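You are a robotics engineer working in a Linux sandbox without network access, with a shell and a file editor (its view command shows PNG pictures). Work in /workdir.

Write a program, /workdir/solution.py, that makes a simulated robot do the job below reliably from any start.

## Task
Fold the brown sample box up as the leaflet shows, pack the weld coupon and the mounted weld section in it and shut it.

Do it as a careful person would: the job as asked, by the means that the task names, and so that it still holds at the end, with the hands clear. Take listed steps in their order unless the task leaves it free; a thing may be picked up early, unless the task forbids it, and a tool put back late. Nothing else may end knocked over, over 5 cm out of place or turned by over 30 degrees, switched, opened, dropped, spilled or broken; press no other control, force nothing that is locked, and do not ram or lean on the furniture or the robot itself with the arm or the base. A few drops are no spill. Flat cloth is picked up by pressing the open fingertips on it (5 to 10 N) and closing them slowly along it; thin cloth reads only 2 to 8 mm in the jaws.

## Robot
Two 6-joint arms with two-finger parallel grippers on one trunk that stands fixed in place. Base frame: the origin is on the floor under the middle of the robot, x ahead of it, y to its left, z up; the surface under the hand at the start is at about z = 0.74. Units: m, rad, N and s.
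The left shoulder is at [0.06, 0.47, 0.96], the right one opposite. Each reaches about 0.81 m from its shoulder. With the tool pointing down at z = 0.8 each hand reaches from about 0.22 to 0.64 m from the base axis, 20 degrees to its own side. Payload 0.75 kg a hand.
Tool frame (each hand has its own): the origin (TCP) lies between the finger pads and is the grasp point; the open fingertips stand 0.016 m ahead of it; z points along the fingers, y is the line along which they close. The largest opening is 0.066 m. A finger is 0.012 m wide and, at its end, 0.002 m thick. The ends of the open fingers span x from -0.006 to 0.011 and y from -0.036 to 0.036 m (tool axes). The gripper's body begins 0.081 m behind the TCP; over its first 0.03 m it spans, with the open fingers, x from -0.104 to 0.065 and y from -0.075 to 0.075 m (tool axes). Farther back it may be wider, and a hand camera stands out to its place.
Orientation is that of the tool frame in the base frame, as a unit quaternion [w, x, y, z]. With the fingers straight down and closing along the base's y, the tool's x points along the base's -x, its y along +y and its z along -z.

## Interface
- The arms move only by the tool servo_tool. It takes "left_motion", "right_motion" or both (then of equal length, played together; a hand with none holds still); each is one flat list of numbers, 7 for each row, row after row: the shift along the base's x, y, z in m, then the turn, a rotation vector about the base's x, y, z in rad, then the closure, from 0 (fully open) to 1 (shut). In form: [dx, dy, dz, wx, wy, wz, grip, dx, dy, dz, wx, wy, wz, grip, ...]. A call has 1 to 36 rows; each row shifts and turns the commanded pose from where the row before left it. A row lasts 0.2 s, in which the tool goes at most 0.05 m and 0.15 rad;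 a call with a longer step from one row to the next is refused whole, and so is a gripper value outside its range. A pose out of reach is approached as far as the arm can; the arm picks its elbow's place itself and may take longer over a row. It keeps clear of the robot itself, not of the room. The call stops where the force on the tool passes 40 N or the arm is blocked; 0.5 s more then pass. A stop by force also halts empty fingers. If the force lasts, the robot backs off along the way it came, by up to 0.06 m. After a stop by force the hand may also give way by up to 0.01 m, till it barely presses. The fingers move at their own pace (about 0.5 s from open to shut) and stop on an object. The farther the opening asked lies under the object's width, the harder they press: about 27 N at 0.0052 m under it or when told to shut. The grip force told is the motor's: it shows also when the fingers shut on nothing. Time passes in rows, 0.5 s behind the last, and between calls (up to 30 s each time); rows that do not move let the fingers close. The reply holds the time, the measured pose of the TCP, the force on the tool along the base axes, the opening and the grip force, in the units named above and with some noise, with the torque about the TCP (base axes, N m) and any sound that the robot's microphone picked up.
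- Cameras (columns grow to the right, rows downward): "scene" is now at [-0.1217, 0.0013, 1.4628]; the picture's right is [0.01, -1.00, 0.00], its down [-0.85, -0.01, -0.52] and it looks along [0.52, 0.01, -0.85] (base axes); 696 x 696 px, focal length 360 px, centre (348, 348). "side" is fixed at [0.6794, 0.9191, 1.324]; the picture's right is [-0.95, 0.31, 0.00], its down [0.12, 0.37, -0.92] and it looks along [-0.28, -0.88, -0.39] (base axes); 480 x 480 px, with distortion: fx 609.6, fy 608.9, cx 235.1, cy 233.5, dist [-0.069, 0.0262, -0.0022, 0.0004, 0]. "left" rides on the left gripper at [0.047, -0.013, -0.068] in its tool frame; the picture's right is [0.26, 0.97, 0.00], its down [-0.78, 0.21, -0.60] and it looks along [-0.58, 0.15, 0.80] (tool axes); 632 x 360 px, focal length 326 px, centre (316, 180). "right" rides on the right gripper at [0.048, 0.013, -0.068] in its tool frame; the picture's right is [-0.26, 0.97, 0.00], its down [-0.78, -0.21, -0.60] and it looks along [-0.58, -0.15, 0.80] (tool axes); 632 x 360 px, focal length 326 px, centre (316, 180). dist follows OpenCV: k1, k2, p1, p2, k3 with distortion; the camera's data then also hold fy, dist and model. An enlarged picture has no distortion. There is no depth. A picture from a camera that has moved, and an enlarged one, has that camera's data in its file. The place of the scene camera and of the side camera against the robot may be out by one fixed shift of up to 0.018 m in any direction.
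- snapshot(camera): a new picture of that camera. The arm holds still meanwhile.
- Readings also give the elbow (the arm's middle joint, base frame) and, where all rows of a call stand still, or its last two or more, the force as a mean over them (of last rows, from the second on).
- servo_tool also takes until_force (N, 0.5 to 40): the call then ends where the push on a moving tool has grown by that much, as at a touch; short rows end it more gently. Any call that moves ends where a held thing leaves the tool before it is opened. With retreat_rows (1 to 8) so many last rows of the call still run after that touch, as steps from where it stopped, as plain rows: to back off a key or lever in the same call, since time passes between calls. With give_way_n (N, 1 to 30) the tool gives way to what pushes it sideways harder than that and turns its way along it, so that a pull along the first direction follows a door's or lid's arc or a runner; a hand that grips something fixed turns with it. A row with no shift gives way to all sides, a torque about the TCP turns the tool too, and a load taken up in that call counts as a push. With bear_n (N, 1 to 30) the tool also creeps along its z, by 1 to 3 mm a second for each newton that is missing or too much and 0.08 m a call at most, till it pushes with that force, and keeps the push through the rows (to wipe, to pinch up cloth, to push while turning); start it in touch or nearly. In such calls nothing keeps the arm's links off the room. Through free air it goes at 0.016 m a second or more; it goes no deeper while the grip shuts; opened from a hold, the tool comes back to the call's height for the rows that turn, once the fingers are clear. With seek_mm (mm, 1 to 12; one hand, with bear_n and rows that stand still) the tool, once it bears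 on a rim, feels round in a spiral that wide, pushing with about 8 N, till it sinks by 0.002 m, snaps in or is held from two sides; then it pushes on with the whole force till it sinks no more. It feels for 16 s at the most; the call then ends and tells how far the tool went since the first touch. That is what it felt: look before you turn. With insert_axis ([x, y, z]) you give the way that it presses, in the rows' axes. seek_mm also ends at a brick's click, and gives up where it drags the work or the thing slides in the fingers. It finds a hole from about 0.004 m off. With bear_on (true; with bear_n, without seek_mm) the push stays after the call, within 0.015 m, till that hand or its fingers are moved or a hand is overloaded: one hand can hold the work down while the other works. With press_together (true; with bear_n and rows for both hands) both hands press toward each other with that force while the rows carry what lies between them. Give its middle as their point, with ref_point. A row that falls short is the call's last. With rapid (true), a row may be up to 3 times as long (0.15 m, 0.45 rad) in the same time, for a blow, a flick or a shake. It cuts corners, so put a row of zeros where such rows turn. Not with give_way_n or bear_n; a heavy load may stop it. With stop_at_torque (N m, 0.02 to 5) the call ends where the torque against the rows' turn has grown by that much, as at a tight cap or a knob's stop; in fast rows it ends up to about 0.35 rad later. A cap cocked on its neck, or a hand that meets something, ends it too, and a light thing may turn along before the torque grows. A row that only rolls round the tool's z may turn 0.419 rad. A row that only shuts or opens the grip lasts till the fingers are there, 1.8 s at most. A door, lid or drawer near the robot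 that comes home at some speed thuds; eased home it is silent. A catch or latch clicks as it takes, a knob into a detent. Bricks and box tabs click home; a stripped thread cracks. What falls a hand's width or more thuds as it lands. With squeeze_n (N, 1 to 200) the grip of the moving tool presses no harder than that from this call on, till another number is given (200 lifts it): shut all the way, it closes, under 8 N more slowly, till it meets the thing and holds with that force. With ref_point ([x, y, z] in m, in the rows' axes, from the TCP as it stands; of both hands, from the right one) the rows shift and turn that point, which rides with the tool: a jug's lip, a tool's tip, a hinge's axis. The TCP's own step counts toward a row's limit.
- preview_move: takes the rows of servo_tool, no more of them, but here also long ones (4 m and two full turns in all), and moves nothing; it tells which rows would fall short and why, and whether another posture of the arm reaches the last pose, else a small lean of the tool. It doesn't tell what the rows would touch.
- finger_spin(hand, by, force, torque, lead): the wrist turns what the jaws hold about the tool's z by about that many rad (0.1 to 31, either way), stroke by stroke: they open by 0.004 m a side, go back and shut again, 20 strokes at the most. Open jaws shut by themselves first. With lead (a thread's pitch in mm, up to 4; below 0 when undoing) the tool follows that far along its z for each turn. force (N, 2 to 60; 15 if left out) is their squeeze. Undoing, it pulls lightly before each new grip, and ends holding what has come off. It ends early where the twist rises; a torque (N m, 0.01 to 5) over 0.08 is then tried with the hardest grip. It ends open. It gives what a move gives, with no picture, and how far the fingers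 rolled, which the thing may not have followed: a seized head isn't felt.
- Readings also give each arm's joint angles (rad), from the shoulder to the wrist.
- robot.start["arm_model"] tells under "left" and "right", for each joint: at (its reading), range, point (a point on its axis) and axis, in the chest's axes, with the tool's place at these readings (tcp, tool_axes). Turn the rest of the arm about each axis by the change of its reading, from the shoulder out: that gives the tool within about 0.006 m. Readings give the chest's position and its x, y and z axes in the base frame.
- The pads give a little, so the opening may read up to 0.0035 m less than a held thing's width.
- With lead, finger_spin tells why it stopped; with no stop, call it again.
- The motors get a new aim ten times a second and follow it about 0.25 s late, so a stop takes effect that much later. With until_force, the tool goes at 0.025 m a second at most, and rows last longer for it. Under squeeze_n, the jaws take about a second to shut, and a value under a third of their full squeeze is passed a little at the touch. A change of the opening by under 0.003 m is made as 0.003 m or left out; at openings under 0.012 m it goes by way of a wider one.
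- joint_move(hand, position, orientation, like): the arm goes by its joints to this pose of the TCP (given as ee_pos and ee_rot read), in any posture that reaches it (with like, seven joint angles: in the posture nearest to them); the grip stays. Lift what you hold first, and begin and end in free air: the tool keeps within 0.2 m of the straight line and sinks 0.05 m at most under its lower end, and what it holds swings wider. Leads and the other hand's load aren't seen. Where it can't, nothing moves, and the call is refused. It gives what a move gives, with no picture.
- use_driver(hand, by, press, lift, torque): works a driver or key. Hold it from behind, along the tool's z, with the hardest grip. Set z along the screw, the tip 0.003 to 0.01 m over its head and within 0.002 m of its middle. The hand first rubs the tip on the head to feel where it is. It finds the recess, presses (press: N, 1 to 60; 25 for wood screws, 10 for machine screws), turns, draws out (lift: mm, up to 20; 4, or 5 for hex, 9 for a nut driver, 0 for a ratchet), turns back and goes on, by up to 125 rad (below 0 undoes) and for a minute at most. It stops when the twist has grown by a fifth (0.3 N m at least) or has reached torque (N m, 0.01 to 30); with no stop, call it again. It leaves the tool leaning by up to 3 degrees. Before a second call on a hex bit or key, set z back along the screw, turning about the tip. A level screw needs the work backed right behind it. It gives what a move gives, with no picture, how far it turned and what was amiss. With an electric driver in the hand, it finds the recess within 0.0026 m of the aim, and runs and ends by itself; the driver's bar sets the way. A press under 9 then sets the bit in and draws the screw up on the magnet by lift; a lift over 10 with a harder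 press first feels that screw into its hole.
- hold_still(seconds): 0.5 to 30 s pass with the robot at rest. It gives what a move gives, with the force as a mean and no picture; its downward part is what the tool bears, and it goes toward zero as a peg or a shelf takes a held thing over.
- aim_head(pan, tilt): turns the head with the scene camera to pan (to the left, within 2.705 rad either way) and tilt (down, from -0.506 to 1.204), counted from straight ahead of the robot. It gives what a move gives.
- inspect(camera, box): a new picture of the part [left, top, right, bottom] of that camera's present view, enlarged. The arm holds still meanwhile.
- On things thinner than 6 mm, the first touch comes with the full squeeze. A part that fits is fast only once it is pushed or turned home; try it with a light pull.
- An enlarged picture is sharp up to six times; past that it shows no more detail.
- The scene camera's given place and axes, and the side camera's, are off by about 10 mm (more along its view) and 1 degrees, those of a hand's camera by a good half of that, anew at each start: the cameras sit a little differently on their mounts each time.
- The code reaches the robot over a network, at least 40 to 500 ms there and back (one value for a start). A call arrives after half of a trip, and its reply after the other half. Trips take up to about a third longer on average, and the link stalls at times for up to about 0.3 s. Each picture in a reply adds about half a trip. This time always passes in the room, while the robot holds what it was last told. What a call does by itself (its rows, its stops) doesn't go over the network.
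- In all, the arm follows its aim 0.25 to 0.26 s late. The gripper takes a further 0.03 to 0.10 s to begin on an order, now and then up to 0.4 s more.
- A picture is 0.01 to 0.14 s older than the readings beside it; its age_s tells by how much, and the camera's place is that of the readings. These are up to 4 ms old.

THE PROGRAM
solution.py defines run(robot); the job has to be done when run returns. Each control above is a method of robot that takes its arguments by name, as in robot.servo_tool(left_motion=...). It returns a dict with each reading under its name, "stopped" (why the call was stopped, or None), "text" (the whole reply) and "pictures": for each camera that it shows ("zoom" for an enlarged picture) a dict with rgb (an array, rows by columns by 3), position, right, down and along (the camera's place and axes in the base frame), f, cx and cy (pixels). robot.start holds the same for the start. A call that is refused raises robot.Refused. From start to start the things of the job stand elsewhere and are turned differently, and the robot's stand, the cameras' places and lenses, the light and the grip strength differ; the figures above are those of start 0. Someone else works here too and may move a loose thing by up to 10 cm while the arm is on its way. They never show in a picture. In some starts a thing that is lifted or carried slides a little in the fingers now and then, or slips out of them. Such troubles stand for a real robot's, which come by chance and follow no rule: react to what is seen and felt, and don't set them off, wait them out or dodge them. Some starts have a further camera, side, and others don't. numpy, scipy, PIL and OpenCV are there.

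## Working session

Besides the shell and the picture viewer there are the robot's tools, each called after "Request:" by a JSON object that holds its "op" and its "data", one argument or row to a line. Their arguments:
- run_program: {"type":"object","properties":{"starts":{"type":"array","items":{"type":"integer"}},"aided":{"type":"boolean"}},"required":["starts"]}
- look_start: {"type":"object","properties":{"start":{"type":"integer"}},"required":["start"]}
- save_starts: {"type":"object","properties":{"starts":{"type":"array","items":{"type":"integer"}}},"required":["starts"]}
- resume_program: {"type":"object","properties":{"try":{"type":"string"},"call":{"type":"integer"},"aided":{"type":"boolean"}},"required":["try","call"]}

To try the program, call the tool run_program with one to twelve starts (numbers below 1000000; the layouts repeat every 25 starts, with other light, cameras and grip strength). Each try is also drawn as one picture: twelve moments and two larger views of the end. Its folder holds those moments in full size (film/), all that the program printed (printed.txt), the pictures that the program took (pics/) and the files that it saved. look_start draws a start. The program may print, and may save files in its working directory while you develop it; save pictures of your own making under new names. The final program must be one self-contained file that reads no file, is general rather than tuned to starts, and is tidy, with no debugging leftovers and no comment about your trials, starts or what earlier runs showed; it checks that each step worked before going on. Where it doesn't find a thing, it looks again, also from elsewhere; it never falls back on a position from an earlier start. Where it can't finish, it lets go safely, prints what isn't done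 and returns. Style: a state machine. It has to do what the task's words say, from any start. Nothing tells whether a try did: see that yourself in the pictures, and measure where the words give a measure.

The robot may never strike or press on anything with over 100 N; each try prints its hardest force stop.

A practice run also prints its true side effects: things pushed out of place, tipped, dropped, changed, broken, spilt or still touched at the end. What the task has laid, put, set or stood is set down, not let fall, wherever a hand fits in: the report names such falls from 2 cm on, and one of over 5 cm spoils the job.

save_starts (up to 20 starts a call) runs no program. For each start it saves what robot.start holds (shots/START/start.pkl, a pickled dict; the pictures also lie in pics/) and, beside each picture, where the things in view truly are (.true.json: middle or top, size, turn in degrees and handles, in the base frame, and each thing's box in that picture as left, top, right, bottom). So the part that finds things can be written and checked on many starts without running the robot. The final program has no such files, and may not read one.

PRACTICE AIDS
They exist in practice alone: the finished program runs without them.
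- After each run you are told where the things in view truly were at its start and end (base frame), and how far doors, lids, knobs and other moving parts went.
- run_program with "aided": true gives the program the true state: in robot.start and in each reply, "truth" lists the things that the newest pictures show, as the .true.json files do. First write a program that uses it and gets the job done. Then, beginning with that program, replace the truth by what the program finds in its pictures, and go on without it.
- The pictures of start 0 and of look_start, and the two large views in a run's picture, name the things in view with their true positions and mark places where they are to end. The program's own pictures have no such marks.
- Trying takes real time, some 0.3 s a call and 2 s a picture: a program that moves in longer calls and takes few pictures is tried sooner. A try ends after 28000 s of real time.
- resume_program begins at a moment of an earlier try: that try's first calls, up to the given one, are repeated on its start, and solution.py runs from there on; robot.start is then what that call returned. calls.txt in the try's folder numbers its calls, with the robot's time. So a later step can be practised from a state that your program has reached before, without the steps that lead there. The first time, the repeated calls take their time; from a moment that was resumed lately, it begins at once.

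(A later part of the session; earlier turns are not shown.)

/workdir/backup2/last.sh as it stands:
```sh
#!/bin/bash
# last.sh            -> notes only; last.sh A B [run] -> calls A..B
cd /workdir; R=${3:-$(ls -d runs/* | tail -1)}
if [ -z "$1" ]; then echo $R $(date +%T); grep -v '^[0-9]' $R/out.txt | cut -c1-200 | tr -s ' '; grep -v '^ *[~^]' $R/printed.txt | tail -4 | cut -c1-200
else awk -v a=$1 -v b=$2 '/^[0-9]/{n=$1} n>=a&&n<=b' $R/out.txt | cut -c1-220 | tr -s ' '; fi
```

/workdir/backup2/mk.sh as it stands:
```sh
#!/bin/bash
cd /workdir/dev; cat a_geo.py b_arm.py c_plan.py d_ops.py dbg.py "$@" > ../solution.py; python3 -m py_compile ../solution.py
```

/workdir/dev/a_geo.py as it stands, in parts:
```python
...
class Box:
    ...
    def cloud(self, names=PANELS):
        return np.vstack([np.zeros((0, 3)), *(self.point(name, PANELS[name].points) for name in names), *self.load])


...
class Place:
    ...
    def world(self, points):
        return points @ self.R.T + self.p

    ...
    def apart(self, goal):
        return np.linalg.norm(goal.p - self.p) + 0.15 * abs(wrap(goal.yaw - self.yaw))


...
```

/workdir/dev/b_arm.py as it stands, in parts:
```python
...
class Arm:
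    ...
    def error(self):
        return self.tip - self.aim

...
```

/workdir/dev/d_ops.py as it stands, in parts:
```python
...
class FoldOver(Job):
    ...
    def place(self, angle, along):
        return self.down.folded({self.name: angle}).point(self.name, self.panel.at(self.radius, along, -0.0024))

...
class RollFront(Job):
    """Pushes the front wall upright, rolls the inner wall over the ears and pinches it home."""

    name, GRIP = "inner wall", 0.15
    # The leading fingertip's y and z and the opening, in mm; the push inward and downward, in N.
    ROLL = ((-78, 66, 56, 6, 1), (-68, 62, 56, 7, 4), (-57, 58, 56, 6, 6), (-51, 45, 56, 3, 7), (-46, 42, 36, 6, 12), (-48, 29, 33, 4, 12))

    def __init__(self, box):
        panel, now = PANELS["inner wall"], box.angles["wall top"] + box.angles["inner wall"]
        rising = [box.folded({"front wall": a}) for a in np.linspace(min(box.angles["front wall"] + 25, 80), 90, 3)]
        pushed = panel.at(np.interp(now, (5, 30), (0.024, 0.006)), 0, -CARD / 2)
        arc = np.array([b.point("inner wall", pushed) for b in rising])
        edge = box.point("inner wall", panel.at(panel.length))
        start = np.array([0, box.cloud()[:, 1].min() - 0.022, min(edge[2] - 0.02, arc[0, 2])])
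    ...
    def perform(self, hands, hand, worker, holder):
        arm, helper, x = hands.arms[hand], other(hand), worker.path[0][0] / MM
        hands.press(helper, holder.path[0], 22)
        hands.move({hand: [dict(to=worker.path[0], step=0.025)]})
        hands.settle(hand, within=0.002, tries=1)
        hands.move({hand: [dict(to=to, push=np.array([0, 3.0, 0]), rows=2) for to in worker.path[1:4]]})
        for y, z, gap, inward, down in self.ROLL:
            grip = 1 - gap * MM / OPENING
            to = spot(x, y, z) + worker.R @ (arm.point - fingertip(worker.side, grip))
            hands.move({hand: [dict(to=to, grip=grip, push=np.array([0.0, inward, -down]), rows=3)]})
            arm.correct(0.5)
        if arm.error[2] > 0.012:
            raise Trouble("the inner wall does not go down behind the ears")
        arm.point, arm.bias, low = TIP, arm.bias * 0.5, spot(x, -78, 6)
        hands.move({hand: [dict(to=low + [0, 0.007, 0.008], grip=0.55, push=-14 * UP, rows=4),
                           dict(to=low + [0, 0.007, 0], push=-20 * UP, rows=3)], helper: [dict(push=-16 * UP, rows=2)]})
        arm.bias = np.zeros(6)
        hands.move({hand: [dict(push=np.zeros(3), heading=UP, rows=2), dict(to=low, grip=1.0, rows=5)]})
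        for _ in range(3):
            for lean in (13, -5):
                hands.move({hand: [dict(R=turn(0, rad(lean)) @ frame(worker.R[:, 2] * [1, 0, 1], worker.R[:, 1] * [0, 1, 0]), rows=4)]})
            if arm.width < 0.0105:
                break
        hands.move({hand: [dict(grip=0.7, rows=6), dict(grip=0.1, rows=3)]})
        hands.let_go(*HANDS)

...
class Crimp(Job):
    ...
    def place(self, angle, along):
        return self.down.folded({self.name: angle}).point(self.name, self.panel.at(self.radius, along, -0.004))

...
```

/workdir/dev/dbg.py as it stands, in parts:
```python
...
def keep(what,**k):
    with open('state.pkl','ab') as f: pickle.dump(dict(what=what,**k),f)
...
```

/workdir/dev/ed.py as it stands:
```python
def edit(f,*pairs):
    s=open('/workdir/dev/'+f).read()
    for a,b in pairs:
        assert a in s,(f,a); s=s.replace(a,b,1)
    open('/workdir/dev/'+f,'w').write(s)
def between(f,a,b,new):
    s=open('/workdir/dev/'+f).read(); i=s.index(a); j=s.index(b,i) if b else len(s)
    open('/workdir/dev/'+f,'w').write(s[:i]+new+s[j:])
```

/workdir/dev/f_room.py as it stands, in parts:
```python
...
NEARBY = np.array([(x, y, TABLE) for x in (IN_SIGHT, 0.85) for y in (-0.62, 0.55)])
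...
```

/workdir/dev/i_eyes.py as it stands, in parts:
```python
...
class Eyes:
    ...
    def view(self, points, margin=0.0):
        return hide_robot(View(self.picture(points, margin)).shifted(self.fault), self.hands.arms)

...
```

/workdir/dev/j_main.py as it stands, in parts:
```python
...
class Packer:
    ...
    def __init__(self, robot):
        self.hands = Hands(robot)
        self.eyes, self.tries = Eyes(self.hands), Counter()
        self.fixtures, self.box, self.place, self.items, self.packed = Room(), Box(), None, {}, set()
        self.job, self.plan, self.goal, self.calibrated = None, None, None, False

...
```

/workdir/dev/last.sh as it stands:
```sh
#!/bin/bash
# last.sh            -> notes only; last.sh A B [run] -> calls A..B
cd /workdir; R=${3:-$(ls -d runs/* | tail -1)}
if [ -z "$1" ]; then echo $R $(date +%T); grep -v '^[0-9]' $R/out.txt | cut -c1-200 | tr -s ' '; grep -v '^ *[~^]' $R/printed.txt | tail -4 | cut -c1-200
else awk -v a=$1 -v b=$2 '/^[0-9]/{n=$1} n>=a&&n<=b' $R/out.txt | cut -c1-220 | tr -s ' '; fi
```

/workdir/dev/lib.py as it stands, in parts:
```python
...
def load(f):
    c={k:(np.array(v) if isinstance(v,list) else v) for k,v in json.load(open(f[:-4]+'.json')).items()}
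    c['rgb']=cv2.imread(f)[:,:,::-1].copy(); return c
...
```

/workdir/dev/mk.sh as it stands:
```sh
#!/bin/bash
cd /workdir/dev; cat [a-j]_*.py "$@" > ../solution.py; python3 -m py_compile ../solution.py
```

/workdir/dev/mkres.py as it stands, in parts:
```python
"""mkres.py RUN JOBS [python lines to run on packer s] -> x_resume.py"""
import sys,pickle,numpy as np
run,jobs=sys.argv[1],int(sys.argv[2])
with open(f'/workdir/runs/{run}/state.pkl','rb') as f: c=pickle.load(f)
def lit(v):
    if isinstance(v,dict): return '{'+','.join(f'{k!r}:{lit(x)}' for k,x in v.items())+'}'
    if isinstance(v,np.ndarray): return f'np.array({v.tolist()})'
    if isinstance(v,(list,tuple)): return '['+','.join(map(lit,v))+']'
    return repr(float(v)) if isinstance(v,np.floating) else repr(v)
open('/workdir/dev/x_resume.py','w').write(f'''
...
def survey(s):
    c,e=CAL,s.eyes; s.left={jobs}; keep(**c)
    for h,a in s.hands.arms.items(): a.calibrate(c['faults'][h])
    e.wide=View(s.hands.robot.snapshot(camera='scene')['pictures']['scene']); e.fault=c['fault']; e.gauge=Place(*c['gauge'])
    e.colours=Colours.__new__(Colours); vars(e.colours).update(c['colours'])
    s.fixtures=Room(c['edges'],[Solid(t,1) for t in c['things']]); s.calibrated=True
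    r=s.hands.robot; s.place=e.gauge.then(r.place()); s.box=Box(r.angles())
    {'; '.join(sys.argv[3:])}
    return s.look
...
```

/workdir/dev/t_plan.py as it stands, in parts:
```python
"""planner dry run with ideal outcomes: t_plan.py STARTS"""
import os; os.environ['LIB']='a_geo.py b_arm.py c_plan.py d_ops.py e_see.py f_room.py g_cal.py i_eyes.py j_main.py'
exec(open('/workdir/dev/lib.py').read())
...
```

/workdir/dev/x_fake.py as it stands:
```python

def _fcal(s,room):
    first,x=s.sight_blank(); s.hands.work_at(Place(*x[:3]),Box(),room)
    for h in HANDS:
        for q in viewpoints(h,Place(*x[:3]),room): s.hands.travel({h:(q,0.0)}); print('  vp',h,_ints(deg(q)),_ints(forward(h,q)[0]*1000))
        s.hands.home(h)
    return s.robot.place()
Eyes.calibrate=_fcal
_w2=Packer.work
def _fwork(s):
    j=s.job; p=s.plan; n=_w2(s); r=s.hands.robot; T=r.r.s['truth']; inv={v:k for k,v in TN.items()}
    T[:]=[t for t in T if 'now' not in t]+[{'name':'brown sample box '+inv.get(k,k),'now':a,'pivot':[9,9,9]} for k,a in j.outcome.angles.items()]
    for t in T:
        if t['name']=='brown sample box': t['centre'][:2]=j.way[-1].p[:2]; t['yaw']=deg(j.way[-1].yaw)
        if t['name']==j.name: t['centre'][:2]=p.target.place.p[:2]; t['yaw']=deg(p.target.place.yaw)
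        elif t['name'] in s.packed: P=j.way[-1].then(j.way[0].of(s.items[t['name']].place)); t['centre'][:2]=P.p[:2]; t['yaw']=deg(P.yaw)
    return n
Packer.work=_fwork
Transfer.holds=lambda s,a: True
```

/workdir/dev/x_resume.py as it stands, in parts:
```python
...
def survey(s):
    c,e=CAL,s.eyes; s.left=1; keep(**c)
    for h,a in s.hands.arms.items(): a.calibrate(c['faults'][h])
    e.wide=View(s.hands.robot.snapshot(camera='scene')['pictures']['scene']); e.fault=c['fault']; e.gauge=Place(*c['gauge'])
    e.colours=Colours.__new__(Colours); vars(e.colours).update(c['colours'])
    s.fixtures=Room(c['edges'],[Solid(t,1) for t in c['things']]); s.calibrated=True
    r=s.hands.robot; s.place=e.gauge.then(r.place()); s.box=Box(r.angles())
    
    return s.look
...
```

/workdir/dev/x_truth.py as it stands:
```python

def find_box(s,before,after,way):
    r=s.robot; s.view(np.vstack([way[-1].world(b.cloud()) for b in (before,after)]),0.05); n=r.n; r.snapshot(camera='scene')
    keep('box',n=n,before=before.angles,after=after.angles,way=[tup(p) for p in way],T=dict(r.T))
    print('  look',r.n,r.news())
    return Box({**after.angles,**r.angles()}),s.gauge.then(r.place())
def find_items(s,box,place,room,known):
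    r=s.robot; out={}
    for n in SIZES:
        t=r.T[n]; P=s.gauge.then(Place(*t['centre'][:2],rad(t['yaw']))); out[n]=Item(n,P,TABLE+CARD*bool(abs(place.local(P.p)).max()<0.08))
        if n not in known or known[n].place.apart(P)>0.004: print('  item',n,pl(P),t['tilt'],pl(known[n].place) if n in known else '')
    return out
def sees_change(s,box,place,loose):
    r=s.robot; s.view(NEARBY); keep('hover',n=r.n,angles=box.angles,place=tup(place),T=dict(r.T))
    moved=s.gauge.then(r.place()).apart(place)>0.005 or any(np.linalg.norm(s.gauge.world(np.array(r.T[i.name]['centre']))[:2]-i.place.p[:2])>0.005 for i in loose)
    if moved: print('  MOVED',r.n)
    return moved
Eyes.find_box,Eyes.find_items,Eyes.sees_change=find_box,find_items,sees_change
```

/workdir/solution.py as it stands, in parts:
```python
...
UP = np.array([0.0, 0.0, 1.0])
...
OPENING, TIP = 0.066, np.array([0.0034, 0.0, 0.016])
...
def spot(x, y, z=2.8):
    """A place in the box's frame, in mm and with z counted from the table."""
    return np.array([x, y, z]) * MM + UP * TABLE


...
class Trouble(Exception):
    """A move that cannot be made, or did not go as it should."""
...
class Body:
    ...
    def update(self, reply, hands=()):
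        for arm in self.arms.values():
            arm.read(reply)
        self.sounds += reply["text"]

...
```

```bash
cd /workdir/dev; ./last.sh 0 60 | cut -c1-190 | grep -v -E "touch|travel|leave"; cat /tmp/p1.txt /tmp/p2.txt
```

```text
 look 3 fl=1.0 lid=14.7 Lbe=-12.9 box=(455,-9,153.0,0)
 item mounted weld section (572,239,240) 0 
 item weld coupon (503,354,199) 0 
 do 3 t=668 cpu=1 RaiseLid lid 0.4 (451,-4,153) r dir-90 tilt12 q[35 11 131 12 28 51] | l dir120 tilt42 q[-51 59 63 -48 31 19] |
10 press l[-4 104 4] e[-4 1 -1] F[0 1 24] 
11 press l[-4 104 4] e[-4 1 -1] F[-2 2 18] 
12 perform r[2 324 41] e[2 0 1] F[0 -2 3] 
13 meet_edge r[2 324 41] e[2 0 1] F[-1 1 -4] 
14 meet_edge r[5 322 41] e[2 0 0] F[1 1 -1] | l[-4 104 4] e[-4 1 -1] F[-3 2 18] 
15 meet_edge r[5 320 41] e[3 -1 1] F[2 3 2] | l[-4 104 4] e[-4 1 -1] F[-1 1 16] 
16 meet_edge r[3 315 42] e[1 -3 3] F[1 5 1] | l[-3 105 4] e[-3 2 -1] F[-9 2 15] 
17 meet_edge r[4 315 39] e[1 0 0] F[2 11 2] | l[-3 104 4] e[-3 1 -1] F[-8 1 15] 
18 meet_edge r[3 315 38] e[1 1 0] F[2 14 4] | l[-3 104 4] e[-3 1 -1] F[0 -4 17] fl=-0.3 box=(456,-10,153.0,0) 
19 perform r[8 231 147] e[4 1 -6] F[1 6 -1] fl=2.0 lid=56.7 
20 perform 
21 perform r[5 233 150] e[2 2 -3] F[-1 -3 -2] | l[-3 104 4] e[-3 1 -1] F[-1 1 24] 
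22 let_go r[8 282 170] e[2 -1 0] F[-1 -3 -1] lid=22.8 
23 let_go l[-3 104 20] e[1 0 -4] F[-8 4 -5] box=(455,-9,153.0,0) 
26 home r[-40 483 276] e[1 2 2] F[0 -1 2] 
 look 28 lid=22.8 Rbe=-16.7 Rs=86.8 Ls=86.4 Rfe=92.1 Lfe=88.6 fw=45.3
0 63s PARK-sec:0.6 D4(51,-13,128) D2(53,-10,128) lid:2.9 PARK-cou:0.8 Rs:1.0 C1(53,-4,107) C0(53,2,78) Ls:0.9 C0(51,-5,57) Lfe:0.8 C0(41,-11,6) Rfe:0.4 fw:1.1 roll:0.3 C0(39,-2,6) Rbe:0.9 C0(39,-5,337) Lbe:1.7 C0(33,-11,286) Lw:0.9 C0(33,-26,326) flap:0.8 C0(47,-24,46) Rw:0.8 C0(47,-17,36) bw:2.9 C0(41,3,37) sec:0.2 cou:0.0 C0(43,3,19) shut:0.0
1 48s D0(46,0,157) lid:0.5 D0(48,-6,158) Rs:1.4 C0(36,-6,208) Ls:3.0 Lfe:0.6 C0(46,-6,169) Rfe:0.8 fw:0.5 roll:0.7 Lbe:0.6 C0(40,3,208) Rbe:1.7 C0(46,9,158) flap:0.7 Lw:1.1 C1(52,-18,68) Rw:0.8 C0(48,-15,49) bw:2.9 C0(41,2,39) sec:0.3 C0(45,5,99) cou:0.0 C0(45,5,159) shut:0.0
3 34s lid:1.1 D0(46,-4,145) Rs:1.6 C0(36,2,205) Ls:2.8 Lfe:0.5 C0(47,-1,164) Rfe:0.8 fw:0.5 roll:0.5 C0(40,-7,174) Lbe:0.5 C0(38,2,203) Rbe:1.7 C0(32,8,262) Rw:0.7 Lw:1.7 C0(36,11,172) flap:1.0 C0(39,8,172) bw:2.9 sec:0.2 cou:0.0 shut:0.0
4 45s lid:0.6 D0(50,1,163) Rs:1.8 C0(37,-5,213) Ls:1.2 Lfe:0.7 C0(45,-5,161) Rfe:0.8 fw:0.8 roll:0.6 Lbe:0.7 C0(39,1,203) Rbe:1.7 C0(45,10,161) flap:0.7 Lw:1.3 C0(52,-7,92) Rw:0.8 C0(48,-10,52) bw:2.9 C0(40,2,32) sec:0.2 C0(46,5,92) cou:0.0 C0(48,5,159) shut:0.0
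5 39s lid:0.3 D0(50,-8,164) Rs:1.1 C0(38,-6,214) Ls:1.6 Lfe:0.8 C0(46,-6,165) Rfe:0.8 fw:0.7 roll:0.7 Lbe:0.7 C0(42,3,203) Rbe:1.7 C0(44,12,164) flap:0.7 Lw:1.3 C0(32,6,252) Rw:0.8 C0(46,6,161) bw:2.9 sec:0.4 cou:0.2 shut:0.0
6 93s D0(37,3,193) lid:0.2 D0(46,-4,145) Rs:1.4 PARK-sec:0.2 C0(36,8,205) Ls:1.1 Lfe:0.4 C0(44,8,164) Rfe:0.8 fw:1.0 roll:0.2 C0(40,-7,173) Lbe:0.5 C0(45,2,25) C0(42,5,12) Rbe:0.5 C0(50,-1,52) Rw:0.6 C0(50,-8,33) flap:0.7 C0(56,-2,83) Lw:0.8 C0(50,-11,54) bw:2.9 C0(41,4,34) sec:0.2 cou:3.9 C0(41,1,24) shut:0.0
8 59s lid:1.3 D1(51,-11,149) Rs:0.9 C0(38,-8,229) Ls:1.2 C0(37,-2,200) Lfe:0.4 C0(46,-2,160) Rfe:0.8 C0(40,-12,180) fw:0.5 roll:0.9 Lbe:1.4 C0(40,0,221) Rbe:1.7 C0(50,0,132) Lw:0.6 C0(48,7,152) flap:0.7 C1(58,-8,92) Rw:0.8 C0(51,-15,54) bw:2.9 C0(41,3,23) sec:0.2 C0(51,11,345) cou:0.0 shut:0.0
9 386s D4(32,-12,182) D2(31,-9,232) D3(30,-9,244) lid:2.0 D6(36,-18,275) D1(41,-18,284) Ls:1.5 PARK-cou:2.4 C0(37,-9,336) Rs:1.8 Rfe:0.4 C0(43,-8,16) Lfe:0.8 fw:0.9 roll:0.2 C0(47,-3,38) Rbe:1.0 C0(43,-6,169) Lbe:0.5 C0(51,-0,128) Lw:0.6 C0(49,6,146) flap:0.7 C1(61,-12,96) Rw:0.8 C0(55,-12,37) bw:2.9 C0(47,-3,48) STUCK endless
11 27s lid:0.2 D0(49,0,176) Rs:2.0 C0(36,-3,206) Ls:2.0 Lfe:0.5 C0(45,-2,167) Rfe:0.8 fw:0.9 roll:0.5 Lbe:1.8 C0(49,3,47) C0(44,4,16) Rbe:0.5 C0(53,4,96) Lw:0.6 C0(53,-5,85) Rw:0.8 C0(47,9,154) flap:0.9 bw:2.9 sec:0.3 cou:0.0 shut:0.1
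12 52s lid:0.8 D1(33,-2,244) D1(36,-2,302) D1(39,-5,323) Rs:0.8 C1(45,-8,3) D0(44,-8,32) Ls:2.4 Lfe:0.8 C0(41,-11,13) Rfe:0.4 fw:1.2 roll:0.2 C0(39,-2,14) Rbe:0.7 C0(40,-5,334) Lbe:1.7 C0(34,-17,343) flap:0.7 C0(34,-23,311) Lw:0.7 C0(48,-23,51) Rw:0.8 C0(48,-17,30) bw:2.9 C0(38,1,21) sec:0.3 cou:1.7 shut:0.0
18 55s D0(40,1,172) lid:0.2 D2(48,-9,143) Rs:1.1 C0(40,-6,225) Ls:1.4 Lfe:1.7 C0(40,-7,336) Rfe:0.4 C0(37,-10,357) fw:0.5 roll:0.3 C0(37,-0,7) Rbe:0.8 C0(39,-3,337) Lbe:1.7 C0(37,-27,337) flap:0.8 C0(37,-31,327) Lw:0.7 C0(45,-19,37) Rw:0.9 bw:2.9 C0(39,2,27) sec:0.2 C0(41,-3,27) cou:0.2 shut:0.1
19 52s D1(34,-1,204) lid:0.2 D2(46,-10,173) D0(49,-10,175) Rs:1.6 C0(37,-7,216) Ls:1.5 Lfe:1.0 C0(47,-6,168) Rfe:0.8 fw:0.9 roll:0.9 Lbe:1.2 C0(41,3,197) Rbe:1.8 C0(49,3,136) Lw:0.6 flap:1.2 C0(53,-12,85) Rw:0.8 C0(51,-15,43) bw:2.9 C0(34,-0,13) sec:0.2 C0(38,-1,293) cou:0.1 C0(38,-1,353) shut:0.0
20 40s D4(38,1,180) lid:0.2 D4(46,-11,149) D1(48,-11,138) Rs:0.9 PARK-sec:2.4 C2(52,-2,119) C0(53,1,97) Ls:2.9 C0(50,-3,57) Lfe:0.8 C0(40,-9,5) Rfe:0.4 fw:0.9 roll:0.3 C0(41,-3,16) Rbe:1.0 C0(42,-5,164) Lbe:0.5 C0(52,1,122) Lw:0.6 C0(50,4,142) flap:0.8 C1(54,-9,104) Rw:1.1 C0(48,0,133) bw:3.1 sec:1.5 C0(45,3,145) cou:0.3 shut:0.2
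23 74s lid:0.2 D0(47,-6,174) D0(50,-6,171) Rs:3.6 C0(38,-1,212) Ls:2.5 Lfe:0.5 C0(43,-1,162) Rfe:0.8 C0(41,-10,171) fw:0.5 roll:0.7 Lbe:0.6 C0(39,2,211) Rbe:1.7 C0(41,11,170) flap:0.7 C0(46,5,150) Lw:0.6 C1(54,-7,92) Rw:0.8 C0(49,-14,55) bw:2.9 C0(42,4,35) sec:0.9 C0(45,2,63) cou:0.3 C0(45,2,13) shut:0.0
24 40s D0(42,-1,173) lid:0.5 D2(50,-10,142) Rs:0.9 C0(40,-9,224) Ls:1.4 Lfe:1.8 C0(41,-9,335) Rfe:0.4 C0(43,-15,197) fw:0.5 C0(43,-3,197) roll:0.2 C0(41,-6,175) Lbe:0.5 C0(41,3,206) Rbe:1.7 C0(56,6,126) Lw:0.6 C0(61,12,145) flap:0.7 Rw:2.1 C0(43,9,177) bw:2.9 sec:0.2 C0(41,6,176) cou:0.0 shut:0.0
```

```bash
cd /workdir/dev; python3 - <<'EOF'
from ed import *
edit('mkres.py',("run,jobs=sys.argv[1],int(sys.argv[2])\n","run,call,jobs=sys.argv[1],int(sys.argv[2]),int(sys.argv[3])\n"),
("as f: c=pickle.load(f)\n","as f:\n    c=pickle.load(f)\n    while True:\n        b=pickle.load(f)\n        if b['what']=='box' and b['n']>call: break\n"),
("r=s.hands.robot; s.place","r=s.hands.robot; r.T.update({lit(b['T'])}); s.place"),("sys.argv[3:]","sys.argv[4:]"))
EOF
python3 mkres.py 048_start2 380 1; ./mk.sh dbg.py x_truth.py x_resume.py; python3 -m py_compile ../solution.py
```

```text
(no output)
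```

Request:
{"op": "resume_program", "data": {
  "try": "048_start2",
  "call": 380,
  "aided": true
}}

```text
start 2: the program ran to its end; ended at 712 s after 30 calls; force stops 0; side effects: none; picture: runs/051_start2/film.png
truly, at the start (base frame, m): brown sample box middle [0.444, -0.081, 0.741], turned -162.0 degrees; weld coupon middle [0.51, 0.349, 0.749], turned -161.0 degrees; brown sample box inside top [0.445, -0.083, 0.743], turned -162.0 degrees; mounted weld section middle [0.578, 0.233, 0.749], turned -120.0 degrees; brown sample box right side middle [0.334, -0.117, 0.741], turned to 0.0 degrees (shut 90.0, open 0.0); brown sample box right front ear middle [0.301, -0.014, 0.741], turned to -0.0 degrees (shut 90.0, open 0.0); brown sample box right back ear middle [0.367, -0.217, 0.741], turned to 0.0 degrees (shut 90.0, open 0.0); brown sample box front wall middle [0.412, 0.02, 0.741], turned to -0.0 degrees (shut 90.0, open 0.0); brown sample box back wall middle [0.477, -0.182, 0.741], turned to -0.0 degrees (shut 90.0, open 0.0); brown sample box wall top middle [0.403, 0.046, 0.741], turned to -0.0 degrees (shut 90.0, open 0.0); brown sample box inner wall middle [0.395, 0.071, 0.741], turned to 0.0 degrees (shut 90.0, open 0.0); brown sample box right lid wing middle [0.409, -0.313, 0.741], turned to 0.0 degrees (shut 90.0, open 0.0); brown sample box left side middle [0.554, -0.045, 0.741], turned to 0.0 degrees (shut 90.0, open 0.0); brown sample box lid middle [0.508, -0.277, 0.741], turned to 0.0 degrees (shut 90.0, open 0.0); brown sample box left front ear middle [0.521, 0.057, 0.741], turned to -0.0 degrees (shut 90.0, open 0.0); brown sample box left back ear middle [0.587, -0.145, 0.741], turned to 0.0 degrees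 (shut 90.0, open 0.0)
truly, at the end (base frame, m): brown sample box middle [0.461, -0.012, 0.741], turned 150.0 degrees; weld coupon middle [0.51, 0.349, 0.749], turned -161.0 degrees; brown sample box inside top [0.46, -0.014, 0.743], turned 150.0 degrees; mounted weld section middle [0.495, 0.242, 0.749], turned -126.0 degrees; brown sample box lid flap middle [0.312, -0.268, 0.788], turned to 0.9 degrees (shut 90.0, open 0.0); brown sample box lid middle [0.359, -0.188, 0.762], turned to 15.7 degrees (shut 90.0, open 0.0); brown sample box left lid wing middle [0.448, -0.244, 0.763], turned to 0.2 degrees (shut 90.0, open 0.0); brown sample box right lid wing middle [0.266, -0.137, 0.763], turned to 0.2 degrees (shut 90.0, open 0.0); brown sample box left back ear middle [0.493, -0.152, 0.765], turned to -12.9 degrees (shut 90.0, open 0.0)
truly, parts that move: brown sample box right side turns from 90 (shut) to 0 (open) degrees: 0 at the start, 0 to 90.6 on the way, 90.2 at the end; brown sample box right front ear turns from 90 (shut) to 0 (open) degrees: -0 at the start, -0 to 93.8 on the way, 89.6 at the end; brown sample box right back ear turns from 90 (shut) to 0 (open) degrees: 0 at the start, -16.7 to 0 on the way, -16.7 at the end; brown sample box front wall turns from 90 (shut) to 0 (open) degrees: -0 at the start, -0 to 90.7 on the way, 89.5 at the end; brown sample box back wall turns from 90 (shut) to 0 (open) degrees: -0 at the start, -0 to 0.1 on the way, -0 at the end; brown sample box wall top turns from 90 (shut) to 0 (open) degrees: -0 at the start, -0 to 98.4 on the way, 78.4 at the end; brown sample box inner wall turns from 90 (shut) to 0 (open) degrees: 0 at the start, 0 to 109.5 on the way, 100.6 at the end; brown sample box right lid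 wing turns from 90 (shut) to 0 (open) degrees: 0 at the start, 0 to 0.2 on the way, 0.2 at the end
```

```bash
cd /workdir/dev; ./last.sh 0 60 | cut -c1-190 | grep -v -E "touch|travel|leave"
```

```text
 look 3 fl=1.0 lid=14.7 Lbe=-12.9 Rs=86.8 Rfe=92.2 Rbe=-16.7 fw=45.5 wt=1.4 iw=1.4 Ls=86.4 Lfe=88.6 box=(455,-9,153.0,0)
 item mounted weld section (572,239,240) 0 
 item weld coupon (503,354,199) 0 
 do 3 t=668 cpu=1 RollFront inner wall 0.6 (452,-4,153) l dir180 tilt14 q[-32 43 74 2 50 -6] | r dir-60 tilt30 q[40 46 84 40 38 70] |
7 settle r[-1 50 13] e[-1 0 0] F[-1 0 2] 
11 press r[-1 49 5] e[-1 -1 0] F[0 -2 24] 
12 press r[-1 49 5] e[-1 -1 0] F[-1 -2 20] 
13 perform l[0 -173 56] e[0 1 -1] F[-1 -1 2] w56 
14 perform l[1 -78 80] e[1 4 0] F[9 -5 1] w55 fw=90.5 wt=10.0 iw=8.5 Lfe=90.2 box=(459,-9,151.0,0) 
15 perform l[-1 -66 69] e[-1 12 3] F[4 -5 6] w55 wt=34.2 iw=11.8 Lfe=93.2 
16 perform l[-1 -60 62] e[-1 8 0] F[0 -5 6] w55 wt=55.8 
17 perform l[0 -57 57] e[0 0 -1] F[-4 -4 6] w55 Rfe=93.6 wt=68.7 Lfe=94.6 
18 perform l[4 -50 41] e[4 1 -4] F[0 -2 7] w56 Rs=90.5 wt=96.9 iw=13.0 Ls=90.5 
19 perform l[8 -36 29] e[8 0 -13] F[6 -6 9] w37 wt=98.4 iw=27.2 Lfe=93.2 
20 perform l[6 -39 20] e[6 -3 -9] F[0 -2 8] w31 Rfe=92.6 iw=44.1 
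21 perform l[9 -69 2] e[9 2 -4] F[10 -1 31] w29 | r[-2 51 4] e[-2 1 -1] F[-1 -5 21] Rfe=91.5 iw=57.4 Lfe=91.2 
22 perform l[3 -79 5] e[3 -1 -1] F[1 -1 -4] w8 Rfe=89.6 wt=70.7 iw=109.5 Lfe=89.6 box=(462,-11,150.0,0) 
23 perform l[2 -76 3] e[2 2 -3] F[-6 2 -2] w13 iw=107.1 
24 perform l[1 -79 4] e[1 -1 -2] F[12 -5 3] w9 wt=77.6 iw=102.8 
25 perform l[-4 -85 7] e[-4 -7 1] F[4 -3 2] w59 lid=15.6 fw=89.5 iw=100.7 box=(462,-12,150.0,0) 
26 let_go l[-3 -84 22] e[2 1 -4] F[-1 1 -3] w60 | r[-3 53 25] e[1 1 1] F[-3 -5 -4] box=(461,-12,150.0,0) 
 look 30 lid=15.7 Rs=90.2 Rfe=89.6 fw=89.5 wt=78.4 iw=100.6 Ls=90.0 Lfe=89.6 box=(461,-12,150.0,0)
 item mounted weld section (489,247,234) 0 (572,239,240)
```

```bash
cd /workdir/dev; python3 - <<'EOF'
from ed import *
edit('d_ops.py',("arm.point, arm.bias, low = TIP, arm.bias * 0.5, spot(x, -78, 6)","arm.point, arm.bias, low = TIP, np.zeros(6), spot(x, -78, 6)"),
("push=-20 * UP, rows=3)], helper: [dict(push=-16 * UP, rows=2)]})\n        arm.bias = np.zeros(6)\n","push=-19 * UP, rows=3)], helper: [dict(push=-16 * UP, rows=2)]})\n"))
EOF
cat > x_tmp.py <<'EOF'
_perf=RollFront.perform; _n=[0]
def perf(s,hands,*a):
    _n[0]+=1
    if _n[0]==1:
        s.ROLL=s.ROLL[:4]; mv=hands.move
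        def move(w,**k):
            if any(x.get('grip')==0.55 for v in w.values() for x in v): del hands.move; raise Trouble('test')
            return mv(w,**k)
        hands.move=move
    _perf(s,hands,*a)
RollFront.perform=perf
EOF
python3 mkres.py 048_start2 380 2; ./mk.sh dbg.py x_truth.py x_resume.py x_tmp.py; python3 -m py_compile ../solution.py
```

```text
(no output)
```

Request:
{"op": "resume_program", "data": {
  "try": "048_start2",
  "call": 380,
  "aided": true
}}

```text
start 2: the program ran to its end; ended at 740 s after 51 calls; force stops 1, the hardest at 40 N; side effects: none; picture: runs/052_start2/film.png
truly, at the start (base frame, m): brown sample box middle [0.444, -0.081, 0.741], turned -162.0 degrees; weld coupon middle [0.51, 0.349, 0.749], turned -161.0 degrees; brown sample box inside top [0.445, -0.083, 0.743], turned -162.0 degrees; mounted weld section middle [0.578, 0.233, 0.749], turned -120.0 degrees; brown sample box right side middle [0.334, -0.117, 0.741], turned to 0.0 degrees (shut 90.0, open 0.0); brown sample box right front ear middle [0.301, -0.014, 0.741], turned to -0.0 degrees (shut 90.0, open 0.0); brown sample box right back ear middle [0.367, -0.217, 0.741], turned to 0.0 degrees (shut 90.0, open 0.0); brown sample box front wall middle [0.412, 0.02, 0.741], turned to -0.0 degrees (shut 90.0, open 0.0); brown sample box back wall middle [0.477, -0.182, 0.741], turned to -0.0 degrees (shut 90.0, open 0.0); brown sample box wall top middle [0.403, 0.046, 0.741], turned to -0.0 degrees (shut 90.0, open 0.0); brown sample box inner wall middle [0.395, 0.071, 0.741], turned to 0.0 degrees (shut 90.0, open 0.0); brown sample box right lid wing middle [0.409, -0.313, 0.741], turned to 0.0 degrees (shut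 90.0, open 0.0); brown sample box left side middle [0.554, -0.045, 0.741], turned to 0.0 degrees (shut 90.0, open 0.0); brown sample box lid middle [0.508, -0.277, 0.741], turned to 0.0 degrees (shut 90.0, open 0.0); brown sample box left front ear middle [0.521, 0.057, 0.741], turned to -0.0 degrees (shut 90.0, open 0.0); brown sample box left back ear middle [0.587, -0.145, 0.741], turned to 0.0 degrees (shut 90.0, open 0.0)
truly, at the end (base frame, m): brown sample box middle [0.457, -0.01, 0.742], turned 152.0 degrees; weld coupon middle [0.51, 0.349, 0.749], turned -161.0 degrees; brown sample box inside top [0.456, -0.011, 0.743], turned 152.0 degrees; mounted weld section middle [0.495, 0.242, 0.749], turned -126.0 degrees; brown sample box lid flap middle [0.317, -0.271, 0.788], turned to 0.9 degrees (shut 90.0, open 0.0); brown sample box lid middle [0.361, -0.189, 0.762], turned to 15.6 degrees (shut 90.0, open 0.0); brown sample box left lid wing middle [0.452, -0.242, 0.763], turned to 0.2 degrees (shut 90.0, open 0.0); brown sample box right lid wing middle [0.267, -0.142, 0.763], turned to 0.2 degrees (shut 90.0, open 0.0); brown sample box left back ear middle [0.495, -0.149, 0.765], turned to -12.9 degrees (shut 90.0, open 0.0)
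truly, parts that move: brown sample box right side turns from 90 (shut) to 0 (open) degrees: 0 at the start, 0 to 90.6 on the way, 88.3 at the end; brown sample box right front ear turns from 90 (shut) to 0 (open) degrees: -0 at the start, -0 to 93.9 on the way, 89.4 at the end; brown sample box right back ear turns from 90 (shut) to 0 (open) degrees: 0 at the start, -16.7 to 0 on the way, -16.7 at the end; brown sample box front wall turns from 90 (shut) to 0 (open) degrees: -0 at the start, -0 to 90.7 on the way, 51.9 at the end; brown sample box back wall turns from 90 (shut) to 0 (open) degrees: -0 at the start, -0 to 0.2 on the way, -0 at the end; brown sample box wall top turns from 90 (shut) to 0 (open) degrees: -0 at the start, -0 to 97.8 on the way, 56.2 at the end; brown sample box inner wall turns from 90 (shut) to 0 (open) degrees: 0 at the start, 0 to 54.8 on the way, 26.2 at the end; brown sample box right lid wing turns from 90 (shut) to 0 (open) degrees: 0 at the start, 0 to 0.2 on the way, 0.2 at the end
```

```bash
cd /workdir/dev; ./last.sh 17 70 | cut -c1-190 | grep -v -E "touch|travel|leave"
```

```text
17 perform l[0 -57 57] e[0 0 -1] F[-1 -3 7] w55 wt=67.4 box=(456,-10,152.0,0) 
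18 perform l[2 -53 42] e[2 -2 -3] F[4 -3 8] w56 Rs=90.4 wt=96.9 iw=13.4 Ls=90.4 
inner wall: test
19 give_up l[5 -68 38] e[5 11 -7] F[6 -2 4] iw=10.6 
20 let_go l[3 -67 107] e[-1 1 0] F[-4 2 -2] Rs=88.4 Rfe=92.2 fw=51.8 wt=51.6 iw=0.9 Ls=87.1 Lfe=88.7 
21 let_go r[-1 50 24] e[0 0 -1] F[-1 -6 -4] 
 look 25 Rs=88.4 fw=51.5 wt=51.6 box=(456,-10,152.0,0)
 item mounted weld section (489,247,234) 0 (572,239,240)
 do 25 t=701 cpu=1 RollFront inner wall 0.6 (452,-5,152) l dir180 tilt14 q[-36 44 71 3 52 -10] | r dir-60 tilt30 q[40 46 84 41 38 71] |
29 settle r[2 51 13] e[2 1 0] F[2 4 3] 
33 press r[1 47 5] e[1 -3 -1] F[-1 -5 19] box=(457,-9,152.0,0) 
34 press r[1 47 4] e[1 -3 -1] F[-1 -3 26] 
35 perform l[-2 -132 58] e[-2 2 -1] F[-1 0 2] w56 
36 settle l[4 -133 46] e[4 0 -13] F[-7 0 -2] w56 
37 perform l[1 -69 61] e[1 4 2] F[3 -3 2] w56 fw=90.6 wt=56.9 Lfe=91.8 
38 perform l[6 -54 68] e[6 24 2] F[-9 1 -1] w56 fw=88.3 wt=62.7 iw=2.0 Lfe=89.4 box=(456,-9,152.0,0) 
39 perform l[9 -48 59] e[9 20 -3] F[3 -2 3] w56 wt=75.7 iw=4.3 Lfe=92.7 
40 perform l[9 -48 50] e[9 9 -8] F[8 -3 3] w56 wt=88.1 iw=6.6 Ls=88.8 
41 perform l[4 -50 43] e[4 1 -2] F[5 1 7] w56 Rs=90.0 Rfe=89.9 fw=87.1 wt=97.1 iw=12.2 Ls=90.0 Lfe=89.7 
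42 perform l[4 -38 33] e[4 -2 -9] F[4 -3 6] w36 iw=26.4 
43 perform l[6 -39 21] e[6 -3 -8] F[-2 2 6] w33 fw=88.3 iw=42.9 
44 perform l[11 -67 3] e[11 4 -3] F[5 -3 5] w31 | r[1 47 5] e[1 -3 0] F[0 0 5] iw=54.8 box=(457,-10,152.0,0) stopped in row 8 (left hand): the force on the tool passed its limit at 40 N (the
inner wall: stopped in row 8 (left hand): the force on the tool passed its limit at 40 N (the readings are from after the stop); the commanded pose is now the measured one
45 give_up l[9 -68 5] e[-2 0 2] F[-4 2 0] lid=15.6 Rs=88.4 fw=64.1 wt=56.5 iw=26.2 Ls=87.1 Lfe=88.7 
46 let_go l[7 -69 72] e[-2 -1 -3] F[-1 0 -2] fw=52.0 box=(457,-9,152.0,0) 
47 let_go r[1 47 22] e[0 1 -3] F[-1 -4 -4] box=(457,-10,152.0,0) 
 look 51 lid=15.6 Rfe=89.4 wt=56.2 iw=26.2 box=(457,-10,152.0,0)
```

```bash
cd /workdir/dev; python3 - <<'EOF'
from ed import *
edit('d_ops.py',("(-46, 42, 36, 6, 12), (-48, 29, 33, 4, 12))","(-46, 40, 36, 6, 9), (-48, 28, 33, 4, 9))"),
("""        hands.move({hand: [dict(to=low + [0, 0.007, 0.008], grip=0.55, push=-14 * UP, rows=4),
                           dict(to=low + [0, 0.007, 0], push=-19 * UP, rows=3)], helper: [dict(push=-16 * UP, rows=2)]})
""","""        hands.move({hand: [dict(to=low + [0, 0.007, 0], grip=0.55, push=-9 * UP, rows=6)], helper: [dict(push=-16 * UP, rows=2)]})
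        if arm.error[2] > 0:
            hands.move({hand: [dict(push=-18 * UP, rows=3)]})
"""))
edit('x_truth.py',("r=s.robot; s.view(np.vstack([way[-1].world(b.cloud()) for b in (before,after)]),0.05); n=r.n; r.snapshot(camera='scene')",
"r=s.robot; s.view(np.vstack([way[-1].world(b.cloud()) for b in (before,after)]),0.05); n=r.n; s.view(NEARBY)"),
("""        if n not in known or""","""        if n not in known or known[n].place.apart(P)>0.004: s.view(out[n].corners,0.05); keep('item',n=r.n,name=n,T=dict(r.T))
        if n not in known or"""))
edit('j_main.py',("        self.job, self.plan, self.goal, self.calibrated","        self.job, self.plan, self.goal, self.calibrated"))
EOF
./mk.sh dbg.py x_truth.py x_fake.py && OMP_NUM_THREADS=1 timeout 500 python3 fake.py 5; grep -v '^[0-9]' /tmp/fake/out.txt | grep -v -E "vp |look|item" | cut -c1-70 | tail -5; ./mk.sh dbg.py x_truth.py
```

```text
  do 530 t=0 cpu=52 Transfer mounted weld section 0.2 (454,63,104)  l 
  do 550 t=0 cpu=52 Transfer weld coupon 0.0 (454,63,104)  l dir0 tilt
  do 571 t=0 cpu=53 Carry move the box 0.0 (454,63,104) ->(454,63,154)
  do 586 t=0 cpu=53 Shut shut 0.0 (454,63,154)  r dir-75 tilt30 q[31 1
done: the box is folded, packed and shut
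```

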